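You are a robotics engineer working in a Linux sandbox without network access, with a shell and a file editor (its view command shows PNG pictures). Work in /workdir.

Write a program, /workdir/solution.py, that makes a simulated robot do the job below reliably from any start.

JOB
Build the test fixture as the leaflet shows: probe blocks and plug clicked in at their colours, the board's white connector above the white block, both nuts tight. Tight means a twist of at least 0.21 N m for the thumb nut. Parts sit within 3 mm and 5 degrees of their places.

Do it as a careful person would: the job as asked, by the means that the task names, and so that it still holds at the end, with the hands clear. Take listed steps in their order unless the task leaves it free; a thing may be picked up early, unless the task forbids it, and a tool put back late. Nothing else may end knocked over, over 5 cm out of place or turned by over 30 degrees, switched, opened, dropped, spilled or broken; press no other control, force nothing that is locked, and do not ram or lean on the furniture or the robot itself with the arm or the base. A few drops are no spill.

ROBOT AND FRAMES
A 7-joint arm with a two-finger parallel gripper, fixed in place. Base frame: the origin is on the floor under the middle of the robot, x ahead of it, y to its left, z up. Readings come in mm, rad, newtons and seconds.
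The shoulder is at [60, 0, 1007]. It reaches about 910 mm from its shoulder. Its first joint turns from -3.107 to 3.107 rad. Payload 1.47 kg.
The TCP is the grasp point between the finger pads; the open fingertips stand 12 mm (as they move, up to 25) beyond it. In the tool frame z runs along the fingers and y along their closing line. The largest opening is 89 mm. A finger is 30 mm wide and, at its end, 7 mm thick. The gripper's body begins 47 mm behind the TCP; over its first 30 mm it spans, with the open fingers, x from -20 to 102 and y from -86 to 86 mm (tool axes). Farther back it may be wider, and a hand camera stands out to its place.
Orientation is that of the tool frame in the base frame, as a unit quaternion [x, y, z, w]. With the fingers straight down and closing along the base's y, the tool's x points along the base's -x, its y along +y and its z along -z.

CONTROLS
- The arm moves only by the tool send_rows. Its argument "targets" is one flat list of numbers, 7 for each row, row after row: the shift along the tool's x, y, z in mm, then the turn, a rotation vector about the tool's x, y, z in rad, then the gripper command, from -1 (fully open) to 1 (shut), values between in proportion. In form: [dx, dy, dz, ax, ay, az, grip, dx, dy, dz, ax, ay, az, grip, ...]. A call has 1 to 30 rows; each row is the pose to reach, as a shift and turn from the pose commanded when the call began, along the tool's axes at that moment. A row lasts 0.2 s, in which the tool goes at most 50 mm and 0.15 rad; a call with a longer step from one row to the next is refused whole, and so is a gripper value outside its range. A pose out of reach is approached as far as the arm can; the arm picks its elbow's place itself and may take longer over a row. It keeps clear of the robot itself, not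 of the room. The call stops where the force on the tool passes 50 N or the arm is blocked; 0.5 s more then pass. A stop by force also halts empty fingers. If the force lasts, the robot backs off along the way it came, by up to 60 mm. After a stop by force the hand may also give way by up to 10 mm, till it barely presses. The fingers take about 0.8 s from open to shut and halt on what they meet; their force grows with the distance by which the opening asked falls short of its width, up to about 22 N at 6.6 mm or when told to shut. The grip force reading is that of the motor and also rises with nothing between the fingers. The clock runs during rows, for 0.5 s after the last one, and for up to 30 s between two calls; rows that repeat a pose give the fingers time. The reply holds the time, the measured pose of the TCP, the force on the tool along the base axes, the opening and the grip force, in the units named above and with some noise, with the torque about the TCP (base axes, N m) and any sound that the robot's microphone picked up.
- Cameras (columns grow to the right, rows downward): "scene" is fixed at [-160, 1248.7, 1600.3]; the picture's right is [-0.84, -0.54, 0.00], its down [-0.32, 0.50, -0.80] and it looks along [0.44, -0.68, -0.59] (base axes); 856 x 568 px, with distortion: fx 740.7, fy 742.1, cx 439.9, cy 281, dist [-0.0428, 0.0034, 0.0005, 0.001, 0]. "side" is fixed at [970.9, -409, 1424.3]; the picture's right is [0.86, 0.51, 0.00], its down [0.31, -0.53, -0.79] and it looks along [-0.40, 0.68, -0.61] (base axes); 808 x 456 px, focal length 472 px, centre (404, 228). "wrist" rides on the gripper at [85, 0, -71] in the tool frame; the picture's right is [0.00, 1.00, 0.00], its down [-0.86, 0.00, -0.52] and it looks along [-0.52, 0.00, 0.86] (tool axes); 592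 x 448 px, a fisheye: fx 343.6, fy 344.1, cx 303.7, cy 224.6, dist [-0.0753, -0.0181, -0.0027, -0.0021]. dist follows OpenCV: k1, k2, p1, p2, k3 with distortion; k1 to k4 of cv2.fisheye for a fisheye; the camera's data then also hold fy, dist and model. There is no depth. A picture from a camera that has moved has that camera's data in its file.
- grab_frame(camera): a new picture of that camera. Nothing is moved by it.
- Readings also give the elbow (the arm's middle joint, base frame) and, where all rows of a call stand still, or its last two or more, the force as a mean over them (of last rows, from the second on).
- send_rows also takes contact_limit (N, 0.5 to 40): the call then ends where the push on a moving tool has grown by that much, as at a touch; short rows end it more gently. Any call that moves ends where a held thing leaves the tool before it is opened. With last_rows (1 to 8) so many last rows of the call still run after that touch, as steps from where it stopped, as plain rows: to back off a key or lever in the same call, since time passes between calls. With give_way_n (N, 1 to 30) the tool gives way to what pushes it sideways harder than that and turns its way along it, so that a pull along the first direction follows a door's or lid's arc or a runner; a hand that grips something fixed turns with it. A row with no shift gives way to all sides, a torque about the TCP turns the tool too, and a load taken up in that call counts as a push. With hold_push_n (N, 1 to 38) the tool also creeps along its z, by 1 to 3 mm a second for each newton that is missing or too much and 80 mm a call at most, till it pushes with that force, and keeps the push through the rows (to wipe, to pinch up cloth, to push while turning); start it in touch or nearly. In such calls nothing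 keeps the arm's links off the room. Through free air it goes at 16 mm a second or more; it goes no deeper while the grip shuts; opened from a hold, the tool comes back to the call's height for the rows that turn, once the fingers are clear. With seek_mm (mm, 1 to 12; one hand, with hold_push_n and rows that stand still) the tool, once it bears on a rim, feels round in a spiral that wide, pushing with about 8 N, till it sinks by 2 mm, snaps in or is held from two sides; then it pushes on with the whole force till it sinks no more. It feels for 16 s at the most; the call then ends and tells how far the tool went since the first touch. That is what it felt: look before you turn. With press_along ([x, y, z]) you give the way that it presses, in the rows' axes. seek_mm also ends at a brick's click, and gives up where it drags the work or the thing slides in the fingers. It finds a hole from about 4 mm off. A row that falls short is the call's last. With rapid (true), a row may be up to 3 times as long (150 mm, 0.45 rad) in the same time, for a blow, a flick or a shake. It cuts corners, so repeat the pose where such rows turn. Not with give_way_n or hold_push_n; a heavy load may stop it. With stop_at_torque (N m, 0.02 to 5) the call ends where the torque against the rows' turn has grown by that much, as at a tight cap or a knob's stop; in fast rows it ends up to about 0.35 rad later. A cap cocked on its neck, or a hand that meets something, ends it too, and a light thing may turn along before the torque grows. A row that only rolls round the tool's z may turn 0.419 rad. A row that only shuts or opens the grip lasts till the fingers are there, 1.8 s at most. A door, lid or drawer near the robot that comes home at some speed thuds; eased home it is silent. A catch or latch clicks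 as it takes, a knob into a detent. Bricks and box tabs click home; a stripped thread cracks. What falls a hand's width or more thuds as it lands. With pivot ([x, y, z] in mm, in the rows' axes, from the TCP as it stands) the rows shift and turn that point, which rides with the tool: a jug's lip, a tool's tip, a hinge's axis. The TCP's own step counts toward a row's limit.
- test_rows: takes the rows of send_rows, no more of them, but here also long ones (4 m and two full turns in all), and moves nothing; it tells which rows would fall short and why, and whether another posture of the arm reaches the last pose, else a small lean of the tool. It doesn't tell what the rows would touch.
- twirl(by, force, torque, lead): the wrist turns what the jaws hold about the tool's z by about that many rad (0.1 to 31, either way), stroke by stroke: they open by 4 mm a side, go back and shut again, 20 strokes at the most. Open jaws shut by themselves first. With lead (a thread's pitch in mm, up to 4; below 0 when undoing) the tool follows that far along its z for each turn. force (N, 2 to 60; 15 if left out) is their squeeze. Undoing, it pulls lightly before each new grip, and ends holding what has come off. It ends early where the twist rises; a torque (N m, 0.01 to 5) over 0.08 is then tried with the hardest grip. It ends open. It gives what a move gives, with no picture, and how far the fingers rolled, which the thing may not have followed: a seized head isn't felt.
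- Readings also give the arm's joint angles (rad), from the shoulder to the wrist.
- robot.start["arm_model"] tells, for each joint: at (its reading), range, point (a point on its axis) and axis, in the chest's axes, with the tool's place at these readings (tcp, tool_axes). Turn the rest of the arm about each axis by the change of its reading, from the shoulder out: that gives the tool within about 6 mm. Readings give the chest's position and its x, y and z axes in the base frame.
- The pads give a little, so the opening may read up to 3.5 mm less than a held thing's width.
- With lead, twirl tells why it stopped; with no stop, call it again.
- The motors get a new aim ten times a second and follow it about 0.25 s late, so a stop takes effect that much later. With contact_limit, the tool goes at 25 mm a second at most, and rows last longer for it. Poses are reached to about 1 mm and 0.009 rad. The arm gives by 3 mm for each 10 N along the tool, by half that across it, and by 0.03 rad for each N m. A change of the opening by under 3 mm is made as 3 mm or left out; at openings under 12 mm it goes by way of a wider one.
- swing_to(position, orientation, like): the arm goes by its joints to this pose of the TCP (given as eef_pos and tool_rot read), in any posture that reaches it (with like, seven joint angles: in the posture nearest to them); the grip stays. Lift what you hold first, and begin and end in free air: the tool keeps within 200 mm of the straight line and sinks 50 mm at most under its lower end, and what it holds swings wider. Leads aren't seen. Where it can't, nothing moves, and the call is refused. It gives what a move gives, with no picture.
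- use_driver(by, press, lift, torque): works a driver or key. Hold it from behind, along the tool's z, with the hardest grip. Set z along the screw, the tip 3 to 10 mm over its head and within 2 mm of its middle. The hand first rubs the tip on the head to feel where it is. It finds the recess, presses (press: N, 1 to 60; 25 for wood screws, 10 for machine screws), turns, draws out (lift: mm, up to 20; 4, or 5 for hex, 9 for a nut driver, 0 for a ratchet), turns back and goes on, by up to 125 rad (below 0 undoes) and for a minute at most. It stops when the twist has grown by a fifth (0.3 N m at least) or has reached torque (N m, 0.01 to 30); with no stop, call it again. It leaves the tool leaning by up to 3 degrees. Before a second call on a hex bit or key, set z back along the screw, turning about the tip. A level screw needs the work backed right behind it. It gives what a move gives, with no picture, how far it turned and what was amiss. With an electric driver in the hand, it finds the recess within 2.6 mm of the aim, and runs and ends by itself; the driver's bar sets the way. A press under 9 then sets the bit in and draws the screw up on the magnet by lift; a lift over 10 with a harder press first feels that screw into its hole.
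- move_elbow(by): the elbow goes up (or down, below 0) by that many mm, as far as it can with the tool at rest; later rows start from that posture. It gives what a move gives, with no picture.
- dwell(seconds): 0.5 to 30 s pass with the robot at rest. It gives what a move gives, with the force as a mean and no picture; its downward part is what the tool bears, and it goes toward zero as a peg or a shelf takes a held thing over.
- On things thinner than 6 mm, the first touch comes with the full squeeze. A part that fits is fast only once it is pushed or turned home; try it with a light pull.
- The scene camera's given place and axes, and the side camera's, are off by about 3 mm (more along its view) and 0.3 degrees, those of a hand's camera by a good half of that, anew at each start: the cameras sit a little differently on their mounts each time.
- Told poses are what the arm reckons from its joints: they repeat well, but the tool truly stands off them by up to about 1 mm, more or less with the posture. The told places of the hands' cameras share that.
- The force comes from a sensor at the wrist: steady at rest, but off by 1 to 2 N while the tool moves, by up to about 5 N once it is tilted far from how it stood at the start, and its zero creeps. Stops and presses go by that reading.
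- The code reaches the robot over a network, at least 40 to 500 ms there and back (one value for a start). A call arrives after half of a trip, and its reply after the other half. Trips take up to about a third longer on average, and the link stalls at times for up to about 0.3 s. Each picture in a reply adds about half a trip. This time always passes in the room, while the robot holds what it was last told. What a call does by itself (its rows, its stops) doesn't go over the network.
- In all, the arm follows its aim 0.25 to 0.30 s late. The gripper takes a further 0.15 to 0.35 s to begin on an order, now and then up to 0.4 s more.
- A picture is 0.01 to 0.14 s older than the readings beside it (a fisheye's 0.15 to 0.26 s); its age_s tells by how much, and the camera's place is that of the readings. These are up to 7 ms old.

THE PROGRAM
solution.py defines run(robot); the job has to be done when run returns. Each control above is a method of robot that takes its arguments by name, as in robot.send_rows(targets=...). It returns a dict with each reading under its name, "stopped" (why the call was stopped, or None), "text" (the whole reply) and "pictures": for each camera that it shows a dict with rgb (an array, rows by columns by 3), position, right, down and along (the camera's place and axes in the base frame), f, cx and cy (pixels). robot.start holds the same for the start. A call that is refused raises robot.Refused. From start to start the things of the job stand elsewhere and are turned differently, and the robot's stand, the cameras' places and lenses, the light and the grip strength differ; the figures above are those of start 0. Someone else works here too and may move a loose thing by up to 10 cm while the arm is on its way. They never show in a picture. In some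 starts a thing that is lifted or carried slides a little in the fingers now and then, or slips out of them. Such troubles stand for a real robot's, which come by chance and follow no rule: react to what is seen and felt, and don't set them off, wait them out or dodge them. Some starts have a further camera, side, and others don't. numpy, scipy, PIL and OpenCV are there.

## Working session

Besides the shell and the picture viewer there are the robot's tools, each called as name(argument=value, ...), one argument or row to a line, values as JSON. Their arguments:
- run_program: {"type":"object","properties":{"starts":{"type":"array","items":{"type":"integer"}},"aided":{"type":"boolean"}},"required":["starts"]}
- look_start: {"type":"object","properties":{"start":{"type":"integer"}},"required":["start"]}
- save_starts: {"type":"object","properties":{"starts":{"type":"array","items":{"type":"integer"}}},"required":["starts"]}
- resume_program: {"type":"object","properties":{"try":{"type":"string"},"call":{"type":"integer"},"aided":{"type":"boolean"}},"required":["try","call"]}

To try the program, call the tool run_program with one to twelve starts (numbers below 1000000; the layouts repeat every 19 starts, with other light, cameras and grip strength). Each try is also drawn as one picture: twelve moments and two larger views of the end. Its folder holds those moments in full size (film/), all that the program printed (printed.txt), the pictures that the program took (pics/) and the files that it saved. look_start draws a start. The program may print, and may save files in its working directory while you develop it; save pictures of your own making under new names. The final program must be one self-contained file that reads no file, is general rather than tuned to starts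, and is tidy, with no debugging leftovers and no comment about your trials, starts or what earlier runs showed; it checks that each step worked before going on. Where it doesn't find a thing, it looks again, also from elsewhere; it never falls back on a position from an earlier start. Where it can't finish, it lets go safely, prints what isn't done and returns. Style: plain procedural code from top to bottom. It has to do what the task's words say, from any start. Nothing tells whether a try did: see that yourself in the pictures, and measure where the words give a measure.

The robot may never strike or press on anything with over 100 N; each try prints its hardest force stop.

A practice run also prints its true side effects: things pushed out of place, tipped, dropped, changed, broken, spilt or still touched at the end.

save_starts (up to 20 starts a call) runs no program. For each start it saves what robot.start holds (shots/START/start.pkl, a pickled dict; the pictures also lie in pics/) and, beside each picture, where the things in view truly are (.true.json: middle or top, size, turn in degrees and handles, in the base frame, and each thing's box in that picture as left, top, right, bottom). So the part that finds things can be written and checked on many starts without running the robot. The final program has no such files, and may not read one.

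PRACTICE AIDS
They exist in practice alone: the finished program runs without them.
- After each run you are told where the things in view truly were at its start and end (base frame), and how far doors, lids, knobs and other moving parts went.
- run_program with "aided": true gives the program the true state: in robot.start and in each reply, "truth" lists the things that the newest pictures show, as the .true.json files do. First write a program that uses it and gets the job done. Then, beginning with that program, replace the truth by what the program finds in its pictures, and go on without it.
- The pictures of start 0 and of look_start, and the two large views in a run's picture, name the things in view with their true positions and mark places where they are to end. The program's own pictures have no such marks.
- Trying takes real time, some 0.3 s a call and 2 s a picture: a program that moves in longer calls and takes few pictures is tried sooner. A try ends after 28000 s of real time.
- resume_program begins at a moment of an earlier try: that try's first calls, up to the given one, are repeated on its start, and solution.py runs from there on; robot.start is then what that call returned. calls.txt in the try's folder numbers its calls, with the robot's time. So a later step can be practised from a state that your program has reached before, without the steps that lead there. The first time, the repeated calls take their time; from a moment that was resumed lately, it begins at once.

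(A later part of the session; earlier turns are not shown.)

```bash
cd /workdir; ls; wc -l src/*.py; cat src/a_head.py src/b_const.py src/b_shapes.py
```

```text
pics
runs
shots
solution.py
src
start0
tmp
   79 src/a_head.py
   38 src/b_const.py
  105 src/b_shapes.py
  166 src/c_arm.py
   94 src/d_see.py
  175 src/e_fit.py
  268 src/f_room.py
   89 src/g_grasp.py
 1014 total
"""Builds the test fixture of the leaflet, part by part, guided by the wrist camera.

Lengths are mm, angles rad. A pose is a 4 x 4 matrix in the robot's base frame, unless it is
named as one in the tool's or the fixture's frame.
"""
from functools import lru_cache
from itertools import product
from types import SimpleNamespace

import cv2
import numpy as np
from scipy.spatial.transform import Rotation

S = SimpleNamespace()  # what is known of the robot and the room; filled by run()
UP = np.array([0, 0, 1.0])


class Trouble(Exception):
    """A step did not go as it should."""


# ---------------------------------------------------------------- poses

def pose(place=(0, 0, 0), turn=(0, 0, 0)):
    out = np.eye(4)
    out[:3, :3] = cv2.Rodrigues(np.array(turn, float))[0]
    out[:3, 3] = place
    return out


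def inverse(a):
    out = np.eye(4)
    out[:3, :3] = a[:3, :3].T
    out[:3, 3] = -a[:3, :3].T @ a[:3, 3]
    return out


def carry(a, points):
    return np.asarray(points, float) @ a[:3, :3].T + a[:3, 3]


def turn_of(a):
    return Rotation.from_matrix(a[:3, :3]).as_rotvec()


def nudged(a, shift=(0, 0, 0), turn=(0, 0, 0)):
    """The pose a, shifted and turned about its own origin along the outer axes."""
    out = pose(turn=turn) @ a
    out[:3, 3] = a[:3, 3] + shift
    return out


def gap(a, b):
    """The shift and turn that lead from a to b, as nudged takes them."""
    return b[:3, 3] - a[:3, 3], turn_of(b @ inverse(a))


def raised(a, by):
    return nudged(a, (0, 0, by))


def yaw_of(a):
    return np.arctan2(a[1, 0], a[0, 0])


def wrapped(angle):
    return (angle + np.pi) % (2 * np.pi) - np.pi


def norm(v):
    return np.linalg.norm(v, axis=-1)


def hand_down(place, yaw, lean=0.0):
    """A tool pose with the fingers down and the camera's side toward yaw.

    A positive lean swings the fingertips away from the camera's side, which lowers the camera."""
    return pose(place, yaw * UP) @ pose(turn=(np.pi, 0, 0)) @ pose(turn=(0, -lean, 0))

# ---------------------------------------------------------------- the robot and the bench

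TABLE = 740.0
FULL_OPENING = 89.0
JOINT_MARGIN = np.array([0.1, 0.1, 0.1, 0.03, 0.1, 0.1, 0.15])
ELBOW_STRAIGHT = 0.55
MOUNT = np.array([[0, -0.8557, -0.5175, 85], [1, 0, 0, 0], [0, -0.5175, 0.8557, -71], [0, 0, 0, 1]])
MOUNT_SPREAD = (2, 2, 2, 0.004, 0.004, 0.004)
IMAGE_CIRCLE = 300
WRIST_BACK, WRIST_REACH = 260, 730  # the wrist's place behind the TCP, and how far out it gets
CELL, MAP_CELLS = 2.0, 550
CLUTTER = 45  # no loose thing stands higher than this
HOLDER_HEIGHT = 12  # of the white rack and strip
HEADROOM = 18
LOOK_HEIGHT, SURVEY_HEIGHT = 280, 410
RELEASE = 10  # by how much the fingers open to let go

# A paint is a list of: hue (middle and spread, degrees), range of saturation, range of brightness.
MAT_REDNESS = 0.46  # how much redder than the mat a neutral grey is
ANY = (0, 999)
PAINTS = {
    "mat": [((180, 16), (0.3, 0.75), (-0.85, 0.45))],
    "clear": [((158, 24), (0.1, 0.3), (0.08, 9))],
    "slate": [((128, 22), (0.16, 0.44), (-1.0, 9))],
    "blue": [((125, 26), (0.45, 9), (-9, 9))],
    "red": [((-3, 17), (0.35, 9), (-9, 9))],
    "orange": [((-44, 22), (0.45, 9), (-9, 9))],
    "brown": [((-44, 19), (0.16, 0.75), (-9, 9))],
    "yellow": [((-83, 19), (0.45, 9), (-9, 9))],
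    "brass": [((-95, 42), (0.22, 1.5), (-9, 9))],
    "green": [((-145, 22), (0.22, 9), (-9, 0))],
    "white": [(ANY, (-1, 0.2), (-0.45, 9))],
    "bright": [(ANY, (-1, 0.15), (0.2, 9))],
    "grey": [(ANY, (-1, 0.26), (-0.6, 9))],
    "steel": [(ANY, (-1, 0.26), (-0.6, 0.25))],
    "black": [(ANY, (-1, 0.9), (-9, -0.85)), (ANY, (-1, 0.18), (-9, 0.1))],
}


# ---------------------------------------------------------------- shapes

def prism(ring, low, high, paints, hole):
    """A convex prism, or a hole of that form, with points along its edges."""
    ring = np.array(ring[::-1] if hole else ring, float)
    sides = np.roll(ring, -1, axis=0) - ring
    outward = np.c_[sides[:, 1], -sides[:, 0], np.zeros(len(ring))] / norm(sides)[:, None]
    rows = []
    for k, (corner, side) in enumerate(zip(ring, sides)):
        for begin, way, face, sharp in (((*corner, high), (*side, 0), UP, True),
                                        ((*corner, low), (*side, 0), -UP, True),
                                        ((*corner, low), UP * (high - low), outward[k - 1], len(ring) == 4)):
            length = norm(way)
            count = int(np.ceil(length / np.clip(length / 20, 2, 6))) if length > 0.5 else 0
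            for share in (np.arange(count) + 0.5) / max(count, 1):
                rows.append([*(begin + share * np.array(way)), *np.divide(way, length), *face, *outward[k], sharp])
    rows = np.array(rows)
    normals = np.vstack([outward, UP, -UP])
    return SimpleNamespace(ring=ring, low=low, high=high, paints=paints.split(), hole=hole, normals=normals,
                           offsets=np.r_[(outward[:, :2] * ring).sum(1), high, -low],
                           points=rows[:, :3], rows=rows)


def box(size, low, high, paints="", at=(0, 0), hole=False):
    corners = np.array([[1, -1], [1, 1], [-1, 1], [-1, -1]]) * np.divide(size, 2) + at
    return prism(corners, low, high, paints, hole)


def rod(diameter, low, high, paints="", at=(0, 0), hole=False):
    angles = np.linspace(0, 2 * np.pi, 24 if diameter > 10 else 12, endpoint=False)
    return prism(diameter / 2 * np.c_[np.cos(angles), np.sin(angles)] + at, low, high, paints, hole)


def shape_of(*solids):
    rows = np.vstack([solid.rows for solid in solids])
    return SimpleNamespace(solids=solids, points=rows[:, :3], ways=rows[:, 3:6],
                           faces=(rows[:, 6:9], rows[:, 9:12]), sharp=rows[:, 12] > 0,
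                           owner=np.repeat(range(len(solids)), [len(solid.rows) for solid in solids]))


def fingertip(width):
    """How far the fingertips stand beyond the TCP at this opening."""
    return np.sqrt(53 ** 2 - (width / 2 - 10) ** 2) - 27.8


def hand_shape(inner, outer):
    """The gripper in the tool's frame, with the room that its fingers sweep between two openings."""
    tip, solids = fingertip(inner), []
    for thick, low, high in ((7, tip - 17, tip), (13.5, tip - 40, tip - 17), (34, -47, tip - 40)):
        thick += (outer - inner) / 2
        solids += [box((30, thick), low, high, at=(0, side * (inner + thick) / 2)) for side in (-1, 1)]
    return shape_of(*solids, box((41, 172), -77, -47), box((82, 56), -95, -47, at=(61, 0)),
                    box((84, 124), -180, -77), box((110, 110), -300, -180))


def holes(diameter, half_span, low, high, paints):
    return [rod(diameter, low, high, paints, (x, 0), hole=True) for x in (-half_span, half_span)]


SOCKETS = {"red": -51, "yellow": -17, "blue": 17, "white": 51}
BASE_HEIGHT, POST_SPAN, POST_TOP, PIN_SPAN, PLUG_AT = 32, 108, 98, 82, (-88, -46)
STANDING, ON_SIDE, ON_END = (0, 0, 0), (np.pi / 2, 0, 0), (0, np.pi / 2, 0)

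# The fixture's frame has its origin in the middle of the base's top. A part's is its own middle.
SHAPES = {
    "base": shape_of(box((249, 123.2), -32, -2, "slate"),
                     box((8.3, 16.3), -0.1, 0, "orange", (-58, -46)),
                     *[box((22.2, 8.2), -0.1, 0, colour, (x, -27)) for colour, x in SOCKETS.items()],
                     box((130.1, 39), 0, 8.3, "black"), box((43.3, 19.2), 0, 9.3, "black", PLUG_AT),
                     *[rod(8, 0, POST_TOP - 1, at=(x, 0)) for x in (-POST_SPAN, POST_SPAN)]),
    "plug": shape_of(box((38.2, 14.3), -13, 12.5, "orange")),
    **{f"{colour} block": shape_of(box((24.3, 34.3), -19, -1.5, colour)) for colour in SOCKETS},
    "brass spacer": shape_of(rod(17.8, -11, 11, "brass"), rod(9.3, 10.9, 11, hole=True)),
    "carrier": shape_of(box((243.7, 55.8), -4, 4, "brown"), box((137.8, 30.2), -4, 4, "brown", hole=True),
                        *holes(6.4, PIN_SPAN, -4, 4, "brown"), *holes(9.1, POST_SPAN, -4, 4, "brown")),
    "pin": shape_of(rod(13.7, 4.9, 5, "grey steel"), rod(13.7, -5, 4.9), rod(6, -12.5, 12.5)),
    "board": shape_of(box((183.5, 49.3), -12, -10.4, "green"), *holes(6.8, PIN_SPAN, -12, -10.4, "green"),
                      box((22.2, 18.4), -10.4, 9.5, "yellow"), box((8.5, 23.7), -10.4, 12),
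                      box((9.6, 27), -10.4, -0.4, "bright", (66, 0))),
    "black spacer": shape_of(rod(17.6, -20, 20, "black"), rod(9.7, 19.9, 20, hole=True)),
    "clear plate": shape_of(box((244.2, 55.9), 9, 17, "clear"),
                            *[rod(6.1, -17, 17, at=(x, y)) for x in (-58, 58) for y in (-19, 19)]),
    "nut": shape_of(rod(29.1, -1.4, 8, "black"), rod(8, 7.9, 8, hole=True), rod(16, -8, -1.4)),
}
RESTS = {"plug": (STANDING, ON_SIDE), "brass spacer": (STANDING, ON_END), "pin": (STANDING, ON_END),
         "black spacer": (STANDING, ON_END)}
ROUND = ("brass spacer", "pin", "black spacer", "nut")
EXTRAS = {**{f"{colour} block": (box((18, 26), -1.5, 19),) for colour in SOCKETS},
          "board": (box((100, 26), -10.4, 10),)}
SURE = {"carrier": 0.55, "board": 0.55, "pin": 0.6}

# Faces to grip: turn of the closing line from the part's y, width, half length, lower and upper edge, cost.
GRIPS = {
    "plug": ((np.pi / 2, 38, 7, -13, 13, 0), (0, 14, 19, -13, 13, 0.5)),
    **{f"{colour} block": ((0, 34, 12, -19, -1.5, 0), (np.pi / 2, 24, 17, -19, -1.5, 1)) for colour in SOCKETS},
    "brass spacer": ((0, 18, 0, -11, 11, 0),),
    "carrier": ((0, 56, 120, -4, 4, 0),),
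    "pin": ((0, 14, 0, -5, 5, 0),),
    "board": ((0, 50, 90, -12, -10.4, 0), (np.pi / 2, 22, 9, -6, 9.5, 0)),
    "black spacer": ((0, 18, 0, -20, 20, 0),),
    "clear plate": ((0, 56, 120, 9, 17, 0),),
    "nut": ((0, 30, 0, -1.4, 8, 0),),
}
```

```bash
cd /workdir; cat src/c_arm.py src/d_see.py
```

```text
# ---------------------------------------------------------------- the arm

def chain(joints):
    """The tool's pose and the Jacobian (shifts in units of 300 mm) at these joint angles."""
    arm = S.arm
    moved = np.eye(4)
    points, axes = [], []
    for point, axis, angle in zip(arm.points, arm.axes, joints - arm.at):
        points.append(carry(moved, point))
        axes.append(moved[:3, :3] @ axis)
        link = pose(turn=axis * angle)
        link[:3, 3] = point - link[:3, :3] @ point
        moved = moved @ link
    tool = moved @ arm.tool
    return tool, np.vstack([np.cross(axes, tool[:3, 3] - points).T / 300, np.transpose(axes)])


def bearing(place):
    return np.arctan2(place[1] - S.shoulder[1], place[0] - S.shoulder[0])


def distance_out(place):
    return norm(place[:2] - S.shoulder[:2])


def around(angle, out, height):
    return np.r_[S.shoulder[:2] + out * np.array([np.cos(angle), np.sin(angle)]), height]


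def polar(tool):
    """A tool pose as bearing, distance out, height, tilt (two values) and spin."""
    heading = bearing(tool[:3, 3])
    local = pose(turn=-heading * UP) @ tool
    tilt = np.cross(-UP, local[:3, 2])
    tilt *= np.arccos(np.clip(-local[2, 2], -1, 1)) / max(norm(tilt), 1e-9)
    return np.r_[heading, distance_out(tool[:3, 3]), tool[2, 3], tilt[:2], yaw_of(pose(turn=-tilt) @ local)]


def from_polar(heading, out, height, tilt_x, tilt_y, spin):
    return pose(around(heading, out, height), heading * UP) @ pose(turn=(tilt_x, tilt_y, 0)) @ hand_down(0, spin)


def posture(goal):
    """Joint angles with the elbow up that reach goal well within their ranges, or None."""
    low, high = S.arm.range[:, 0] + JOINT_MARGIN, S.arm.range[:, 1] - JOINT_MARGIN
    low[3] = ELBOW_STRAIGHT
    heading, *_, spin = polar(goal)
    joints = np.clip([heading, 0.5, 0, 1.6, 0, 1.0, -spin], low, high)
    free = np.array([1, 1, 0, 1, 1, 1, 1.0])
    for _ in range(25):
        tool, jacobian = chain(joints)
        shift, turn = gap(tool, goal)
        error = np.r_[shift / 300, turn]
        if norm(error) < 2e-3:
            return joints if abs(joints[6]) <= high[6] + 0.01 else None
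        jacobian = jacobian * free
        step = jacobian.T @ np.linalg.solve(jacobian @ jacobian.T + 1e-4 * np.eye(6), error)
        joints = joints + step * min(1, 0.5 / np.abs(step).max())
        if norm(error) < 0.2 and abs(joints[6]) > high[6]:
            free[2], free[6] = 1, 0  # the last joint is at its end: swing the elbow instead
        joints = np.where([1] * 6 + [1 - free[6]], np.clip(joints, low, high), joints)
    return None


def note(reply):
    """Keeps a reply's readings. Returns why the call stopped, or None."""
    S.tool = pose(reply["eef_pos"], Rotation.from_quat(reply["tool_rot"]).as_rotvec())
    S.width = reply["width"]
    S.joints = np.array(reply["joint angles"], float)
    S.heard += str(reply.get("heard", ""))
    return reply.get("stopped")


def send(aims, **options):
    """Runs one row for each pose. Returns why the call stopped, or None."""
    back = inverse(S.aim)
    targets = [float(v) for aim in aims for v in (*(back @ aim)[:3, 3], *turn_of(back @ aim), S.grip)]
    stopped = note(S.robot.send_rows(targets=targets, **options))
    begin, way = S.aim, aims[-1][:3, 3] - S.aim[:3, 3]
    S.aim = aims[-1]
    if stopped and "row's line" in stopped and norm(way) > 0.1:
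        share = way @ (S.tool[:3, 3] - begin[:3, 3]) / (way @ way)
        S.aim = nudged(begin, share * way, share * gap(begin, S.aim)[1])
    elif stopped or "hold_push_n" in options:
        S.aim = S.tool
    shift, turn = gap(S.aim, S.tool)
    if norm(shift) > 10 or norm(turn) > 0.05:
        S.aim = S.tool
        stopped = stopped or "fell short"
    if S.held and ("left the tool" in (stopped or "") or S.width < S.held.width - 4):
        name, S.held = S.held.name, None
        S.leads[name].insert(0, np.r_[S.tool[:2, 3], TABLE])
        raise Trouble(f"the {name} slipped out of the fingers")
    return stopped


def follow(aims, **options):
    for first in range(0, len(aims), 30):
        stopped = send(aims[first:first + 30], **options)
        if stopped:
            return stopped
    return None


def line_to(goal, step):
    shift, turn = gap(S.aim, goal)
    count = int(max(1, np.ceil(norm(shift) / step), np.ceil(norm(turn) / 0.13)))
    return [nudged(S.aim, shift * k / count, turn * k / count) for k in range(1, count + 1)]


def move(goal, step=35.0):
    """Goes straight to goal through free air."""
    stopped = follow(line_to(goal, step))
    if stopped:
        raise Trouble(f"the arm stopped: {stopped}")


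def feel(goal, limit, step=2.5):
    """Goes slowly toward goal till it touches with that force. Returns the height still to go."""
    follow(line_to(goal, step), contact_limit=limit)
    return S.tool[2, 3] - goal[2, 3]


def press(force, rows=5, **options):
    """Pushes straight down with that force."""
    down = [float(v) for v in -UP @ S.aim[:3, :3]]
    return send([S.aim] * rows, hold_push_n=force, press_along=down, **options)


def settle(goal, within=0.4):
    """Brings the measured pose close to goal, in free air."""
    for _ in range(4):
        shift, turn = gap(S.tool, goal)
        if norm(shift) < within and norm(turn) < 0.012 * within:
            break
        follow(line_to(nudged(S.aim, 0.8 * shift, 0.6 * turn), 20))
    S.aim = goal if norm(gap(S.tool, goal)[0]) < 3 else S.tool


def set_opening(width, wait=True):
    S.grip = float(np.clip(1 - 2 * width / FULL_OPENING, -1, 1))
    if wait:
        send([S.aim])


def raise_elbow():
    """Brings the elbow back up, where the arm reaches farthest."""
    if abs(S.joints[2]) > 0.35 and abs(S.joints[6]) < 2.7:
        try:
            note(S.robot.move_elbow(by=250))
        except S.robot.Refused:
            pass


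def wake(robot):
    start, model = robot.start, robot.start["arm_model"]
    chest = np.array(start["chest position"], float)
    tool = pose(chest + model["tcp"], Rotation.from_matrix(np.transpose(model["tool_axes"])).as_rotvec())
    axes = np.array(model["axis"], float)
    S.arm = SimpleNamespace(at=np.array(model["at"]), range=np.array(model["range"]), tool=tool,
                            points=chest + model["point"], axes=axes / norm(axes)[:, None])
    S.robot, S.shoulder, S.heard, S.held = robot, S.arm.points[0], "", None
    note(start)
    S.aim, S.grip = S.tool, -1.0


# ---------------------------------------------------------------- pictures

def tints(image):
    """Brightness, redness and blueness, as logarithms."""
    red, green, blue = np.moveaxis(np.log(image + 6.0), -1, 0)
    return np.stack([(red + green + blue) / 3, red - green, blue - green], -1)


def teal(tint):
    return (tint[..., 0] > 3.5) & (tint[..., 1] < -0.3) & (tint[..., 2] > -0.2) & (tint[..., 2] < 0.08)


def view_of(picture):
    """A picture with its camera's data. Colours are taken relative to the mat's."""
    told = np.eye(4)
    axes = np.transpose([picture["right"], picture["down"], picture["along"]])
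    told[:3, :3], told[:3, 3] = Rotation.from_matrix(axes).as_matrix(), picture["position"]
    image = cv2.GaussianBlur(picture["rgb"].astype(np.float32), (0, 0), 0.6)
    tint = tints(image)
    if teal(tint).mean() > 0.03:
        S.mat_tint = np.median(tint[teal(tint)], axis=0)
    bright, red, blue = np.moveaxis(tint - np.float32(S.mat_tint + [0, MAT_REDNESS, 0]), -1, 0)
    view = SimpleNamespace(image=image, told=told, on_hand=picture.get("model") == "fisheye",
                           focal=np.array([picture["f"], picture.get("fy", picture["f"])]),
                           centre=np.array([picture["cx"], picture["cy"]]),
                           dist=np.array(picture.get("dist", np.zeros(5)), float),
                           colour=(np.degrees(np.arctan2(blue, red)), np.hypot(blue, red), bright),
                           paints={}, frame=np.zeros(image.shape[:2], np.float32))
    view.frame[3:-3, 3:-3] = 1
    view.open = view.frame
    if view.on_hand:
        told[:3, 3] += S.tool[:3, 3] - tool_of(view)[:3, 3]
        rows, columns = np.indices(view.frame.shape)
        view.frame *= np.hypot(columns - view.centre[0], rows - view.centre[1]) < IMAGE_CIRCLE
        view.hand = hand_shape(S.width, S.width).solids[:7]
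        view.open = view.frame * (1 - covered(view, view.hand, tool_of(view), 4))
    return view


def eye(view):
    return view.told @ S.mount_error if view.on_hand else view.told


def tool_of(view):
    """Where the tool stood, as the wrist camera's data have it."""
    return view.told @ inverse(MOUNT)


def project(view, points):
    x, y, z = np.moveaxis(carry(inverse(eye(view)), points), -1, 0)
    k = view.dist
    if view.on_hand:
        r = np.hypot(x, y) + 1e-9
        t = np.arctan2(r, z)
        t2 = np.minimum(t * t, 1.5)
        scale = t * (1 + t2 * (k[0] + t2 * (k[1] + t2 * (k[2] + t2 * k[3])))) / r
    else:
        z = np.maximum(z, 1.0)
        r2 = np.minimum((x * x + y * y) / (z * z), 1.5)
        scale = (1 + r2 * (k[0] + r2 * k[1])) / z
    return np.stack([x * scale, y * scale], -1) * view.focal + view.centre


def sample(image, pixels):
    """The image's values at an array of pixels, 0 outside it."""
    at = np.asarray(pixels, np.float32)
    flat = at.reshape(-1, at.shape[-2], 2)
    return cv2.remap(image, flat, None, cv2.INTER_LINEAR).reshape(at.shape[:-1] + image.shape[2:])


def covered(view, solids, at, margin):
    """The pixels that these solids take up."""
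    mask = np.zeros(view.frame.shape, np.uint8)
    for solid in solids:
        pixels = project(view, carry(at, solid.points))
        cv2.fillConvexPoly(mask, cv2.convexHull(np.int32(np.round(pixels))), 1)
    return cv2.dilate(mask, np.ones((2 * margin + 1, 2 * margin + 1), np.uint8))


def paint_of(view, name):
    """How well each pixel matches the paint of this name, from 0 to 1."""
    if name not in view.paints:
        hue, depth, bright = view.colour
        match = np.zeros_like(hue)
        for (middle, spread), depths, brights in PAINTS[name]:
            inside = np.minimum.reduce([
                (spread - np.abs((hue - middle + 180) % 360 - 180)) / 10,
                (depth - depths[0]) / 0.08, (depths[1] - depth) / 0.08,
                (bright - brights[0]) / 0.2, (brights[1] - bright) / 0.2])
            match = np.maximum(match, np.clip(inside + 0.5, 0, 1))
        view.paints[name] = match
    return view.paints[name]
```

```bash
cd /workdir; cat src/e_fit.py
```

```text
# ---------------------------------------------------------------- fitting shapes to pictures

def hidden(points, eye_place, solid):
    """Which points the solid hides from an eye; all in the solid's frame."""
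    depth = solid.offsets - 0.2 - points @ solid.normals.T
    rate = (eye_place - points) @ solid.normals.T + 1e-9
    enters = np.where(rate < 0, depth / rate, 0).max(1)
    leaves = np.where(rate > 0, depth / rate, 1).min(1)
    return np.maximum(enters, 0) < leaves


def edges_in(view, shape, at, reach, others):
    """Looks for the shape's visible edges within reach pixels of where the pose puts them.

    Gives the edge points, the pixels by which a shift of each moves its edge outward, the
    pixels by which the picture's edge lies farther out, a weight and whether the paint agrees."""
    eye_place = eye(view)[:3, 3]
    local_eye = carry(inverse(at), eye_place)
    facing = [((local_eye - shape.points) * face).sum(1) > 0 for face in shape.faces]
    painted = np.array([bool(solid.paints) for solid in shape.solids])[shape.owner]
    rim = (facing[0] != facing[1]) & painted
    keep = rim | (reach < 3.5) & (facing[0] | facing[1]) & (shape.sharp | (facing[0] != facing[1]))
    places = carry(at, shape.points)
    keep &= sample(view.frame, project(view, places)[None])[0] > 0.9
    blockers = [(solid, at, k) for k, solid in enumerate(shape.solids)]
    blockers += [(solid, where, -1) for other, where in others for solid in other.solids]
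    blockers += [(solid, tool_of(view), -1) for solid in view.hand] if view.on_hand else []
    for solid, where, k in blockers:
        through = k == 0 and np.array([other.hole for other in shape.solids])[shape.owner]
        test = np.flatnonzero(keep & (shape.owner != k) & ~np.asarray(through))
        if not solid.hole and solid.paints != ["clear"] and solid.high - solid.low > 0.5:
            back = inverse(where)
            keep[test] = ~hidden(carry(back, places[test]), carry(back, eye_place), solid)
    places, rim, owner = places[keep], rim[keep], shape.owner[keep]
    if not len(places):
        return places, places, *np.zeros((3, 0))

    pixels = project(view, places)
    slopes = (project(view, places[:, None] + 0.1 * np.eye(3)) - pixels[:, None]) / 0.1
    along = np.einsum("nk,nkp->np", shape.ways[keep] @ at[:3, :3].T, slopes)
    out = np.einsum("nk,nkp->np", sum(shape.faces)[keep] @ at[:3, :3].T, slopes)
    stretch = norm(along) / norm(slopes[:, :, 0])
    along /= norm(along)[:, None] + 1e-9
    across = along[:, ::-1] * [1, -1]
    across *= np.where((across * out).sum(1) < 0, -1, 1)[:, None]
    steps = np.arange(-reach - 2.5, reach + 2.6, 0.5)
    lines = pixels[:, None] + steps[:, None] * across[:, None]
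    colour = sum(sample(view.image, lines + side * along[:, None]) for side in (-1, 0, 1)) / 3
    contrast = norm(colour[:, 6:-4] - colour[:, 4:-6])
    change = np.zeros_like(contrast)
    for k, solid in enumerate(shape.solids):
        own = rim & (owner == k)
        for name in solid.paints if own.any() else ():
            paint = sample(paint_of(view, name), lines[own])
            inside = np.maximum(paint[:, :-10], paint[:, 2:-8])
            change[own] = np.maximum(change[own], inside - np.minimum(paint[:, 8:-2], paint[:, 10:]))
    steps = steps[5:-5]
    peak = (contrast[:, 1:-1] >= contrast[:, :-2]) & (contrast[:, 1:-1] > contrast[:, 2:])
    merit = np.sqrt(contrast) * (0.1 + change) * np.exp(-0.5 * (steps / reach) ** 2)
    best = (merit[:, 1:-1] * peak).argmax(1) + 1
    before, top, after = (contrast[np.arange(len(best)), best + k] for k in (-1, 0, 1))
    offset = steps[best] + 0.25 * np.clip((before - after) / (before - 2 * top + after - 1e-6), -1, 1)
    change = change[np.arange(len(best)), best] * peak.any(1)
    weight = np.clip(top / 6 - 0.4, 0, 1) * peak.any(1) * np.minimum(stretch, 1)
    weight *= np.maximum(change, 0.4 if reach < 3.5 else 0.05)
    agrees = np.where(rim, np.clip(2 * change, 0, 1) * np.exp(-0.5 * (offset / 1.1) ** 2), np.nan)
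    return places, np.einsum("np,nkp->nk", across, slopes), offset, weight, agrees


def fit(shape, start, views, spread, reaches=(12, 8, 5, 3, 2, 2), others=(), axes=np.eye(4), mount=False):
    """Moves a shape from start onto its edges in the views. Gives the pose and a score from 0 to 1.

    spread is how far it is expected to shift along and turn about the axes. With mount, the
    wrist camera's seat on the hand is fitted too."""
    at, turned = start, axes[:3, :3]
    spread = np.r_[spread, MOUNT_SPREAD if mount else np.full(6, 1e-9)]
    for reach in reaches:
        rows, agrees = [], []
        for view in views:
            places, slopes, offset, weight, agree = edges_in(view, shape, at, reach, others)
            lens = eye(view)
            rows.append(np.c_[slopes @ turned, np.cross(places - at[:3, 3], slopes) @ turned,
                              -slopes @ lens[:3, :3], -np.cross(places - lens[:3, 3], slopes) @ lens[:3, :3],
                              offset, weight])
            agrees += list(agree[~np.isnan(agree)])
        rows = np.vstack(rows)
        jacobian, offset, weight = rows[:, :12] * spread, rows[:, 12], rows[:, 13]
        shift, turn = gap(start, at)
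        moved = np.r_[shift @ turned, turn @ turned, S.mount_error[:3, 3], turn_of(S.mount_error)] / spread
        moved[6:] *= mount
        step, tolerance = np.zeros(12), 0.25 * reach
        for _ in range(4):
            trust = weight / (1 + ((offset - jacobian @ step) / tolerance) ** 2) / (2 * tolerance) ** 2
            step = np.linalg.solve(jacobian.T * trust @ jacobian + np.eye(12), jacobian.T @ (trust * offset) - moved)
        step *= spread
        at = nudged(at, turned @ step[:3], turned @ step[3:6])
        if mount:
            S.mount_error = S.mount_error @ pose(step[6:9], step[9:])
    return at, np.sum(agrees) / max(len(agrees), 20)


def flat_grid(middle, half, step):
    ticks = np.arange(-half, half + step / 2, step)
    return np.stack(np.meshgrid(middle[0] + ticks, middle[1] + ticks), -1)


def from_above(views, paint, grid, height):
    """A map of where the paint shows at this height, mostly from the steepest views."""
    total, weights = np.zeros((2, *grid.shape[:2]), np.float32)
    for view in views:
        near = np.abs(grid - eye(view)[:2, 3]) < 1.1 * (eye(view)[2, 3] - height)
        window = np.ix_(near[:, 0, 1], near[0, :, 0])
        if grid[window].size:
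            places = np.dstack([grid[window], np.full(grid[window].shape[:2], height)])
            pixels = project(view, places)
            steep = (eye(view)[2, 3] - height) / norm(places - eye(view)[:3, 3])
            weight = sample(view.open, pixels) * steep ** 12
            total[window] += weight * sample(paint_of(view, paint), pixels)
            weights[window] += weight
    return total / (weights + 1e-3)


def stencil(outline, step):
    """A filter that answers to paint inside an outline and none just outside."""
    size = int(np.abs(outline).max() / step) + 6
    inside = np.zeros((2 * size + 1, 2 * size + 1), np.uint8)
    cv2.fillConvexPoly(inside, cv2.convexHull(np.int32(16 * (outline / step + size))), 1, shift=4)
    border = (cv2.distanceTransform(1 - inside, cv2.DIST_L2, 3) < 5) - inside
    return np.float32(inside / inside.sum() - border / border.sum())


def guesses(name, views, middle, half, floor):
    """Poses at rest on the floor at which a part's paint shows in about its outline."""
    shape, step = SHAPES[name], 2.0 if half < 300 or len(SHAPES[name].points) < 400 else 4.0
    grid, body, found = flat_grid(middle, half, step), SHAPES[name].solids[0], []
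    for rest in RESTS.get(name, (STANDING,)):
        lying = pose(turn=rest)
        lying[2, 3] = floor - carry(lying, shape.points)[:, 2].min()
        outline = carry(lying, (body if rest == STANDING else shape).points)
        count = 1 if name in ROUND and rest == STANDING else 12 if np.ptp(outline[:, 0]) < 100 else 30
        yaws = np.arange(count) * np.pi / count
        for paint in body.paints:
            plan = from_above(views, paint, grid, np.percentile(outline[:, 2], 70))
            answers = np.array([cv2.filter2D(plan, -1, stencil(carry(pose(turn=yaw * UP), outline)[:, :2], step))
                                for yaw in yaws])
            answer = answers.max(0)
            peaks = np.argwhere((answer > 0.2) & (answer == cv2.dilate(answer, np.ones((11, 11)))))
            for row, column in peaks:
                place = pose((*grid[row, column], 0), yaws[answers[:, row, column].argmax()] * UP)
                found.append((answer[row, column], place @ lying))
    return [at for _, at in sorted(found, key=lambda guess: -guess[0])]


def best_views(views, place, count):
    """The views that show a place from nearest."""
    showing = [view for view in views if sample(view.open, project(view, [[place]]))[0, 0] > 0.5]
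    return sorted(showing, key=lambda view: norm(eye(view)[:3, 3] - place))[:count]


def find(name, views, middle, half, tries=10):
    """Where a part may be near middle, as (pose, score), the likeliest first."""
    found = []
    for guess in guesses(name, views, middle, half, TABLE)[:tries]:
        showing = best_views(views, guess[:3, 3], 3)
        loose = name in ("carrier", "board", "clear plate")
        spread = (20, 20, 12, 0.15, 0.15, 0.3) if loose else (20, 20, 4, 0.004, 0.004, 0.3)
        for half_turn in (0, np.pi) if name in ("base", "board") else (0,):
            if showing:
                reaches = (20, 14, 10, 6, 4, 3, 2, 2) if loose or name == "base" else (8, 5, 3, 2, 2)
                found.append(fit(SHAPES[name], nudged(guess, turn=half_turn * UP), showing, spread, reaches))
    found.sort(key=lambda hit: -hit[1])
    return [hit for k, hit in enumerate(found)
            if all(norm(gap(hit[0], other[0])[0][:2]) > 16 for other in found[:k])]
```

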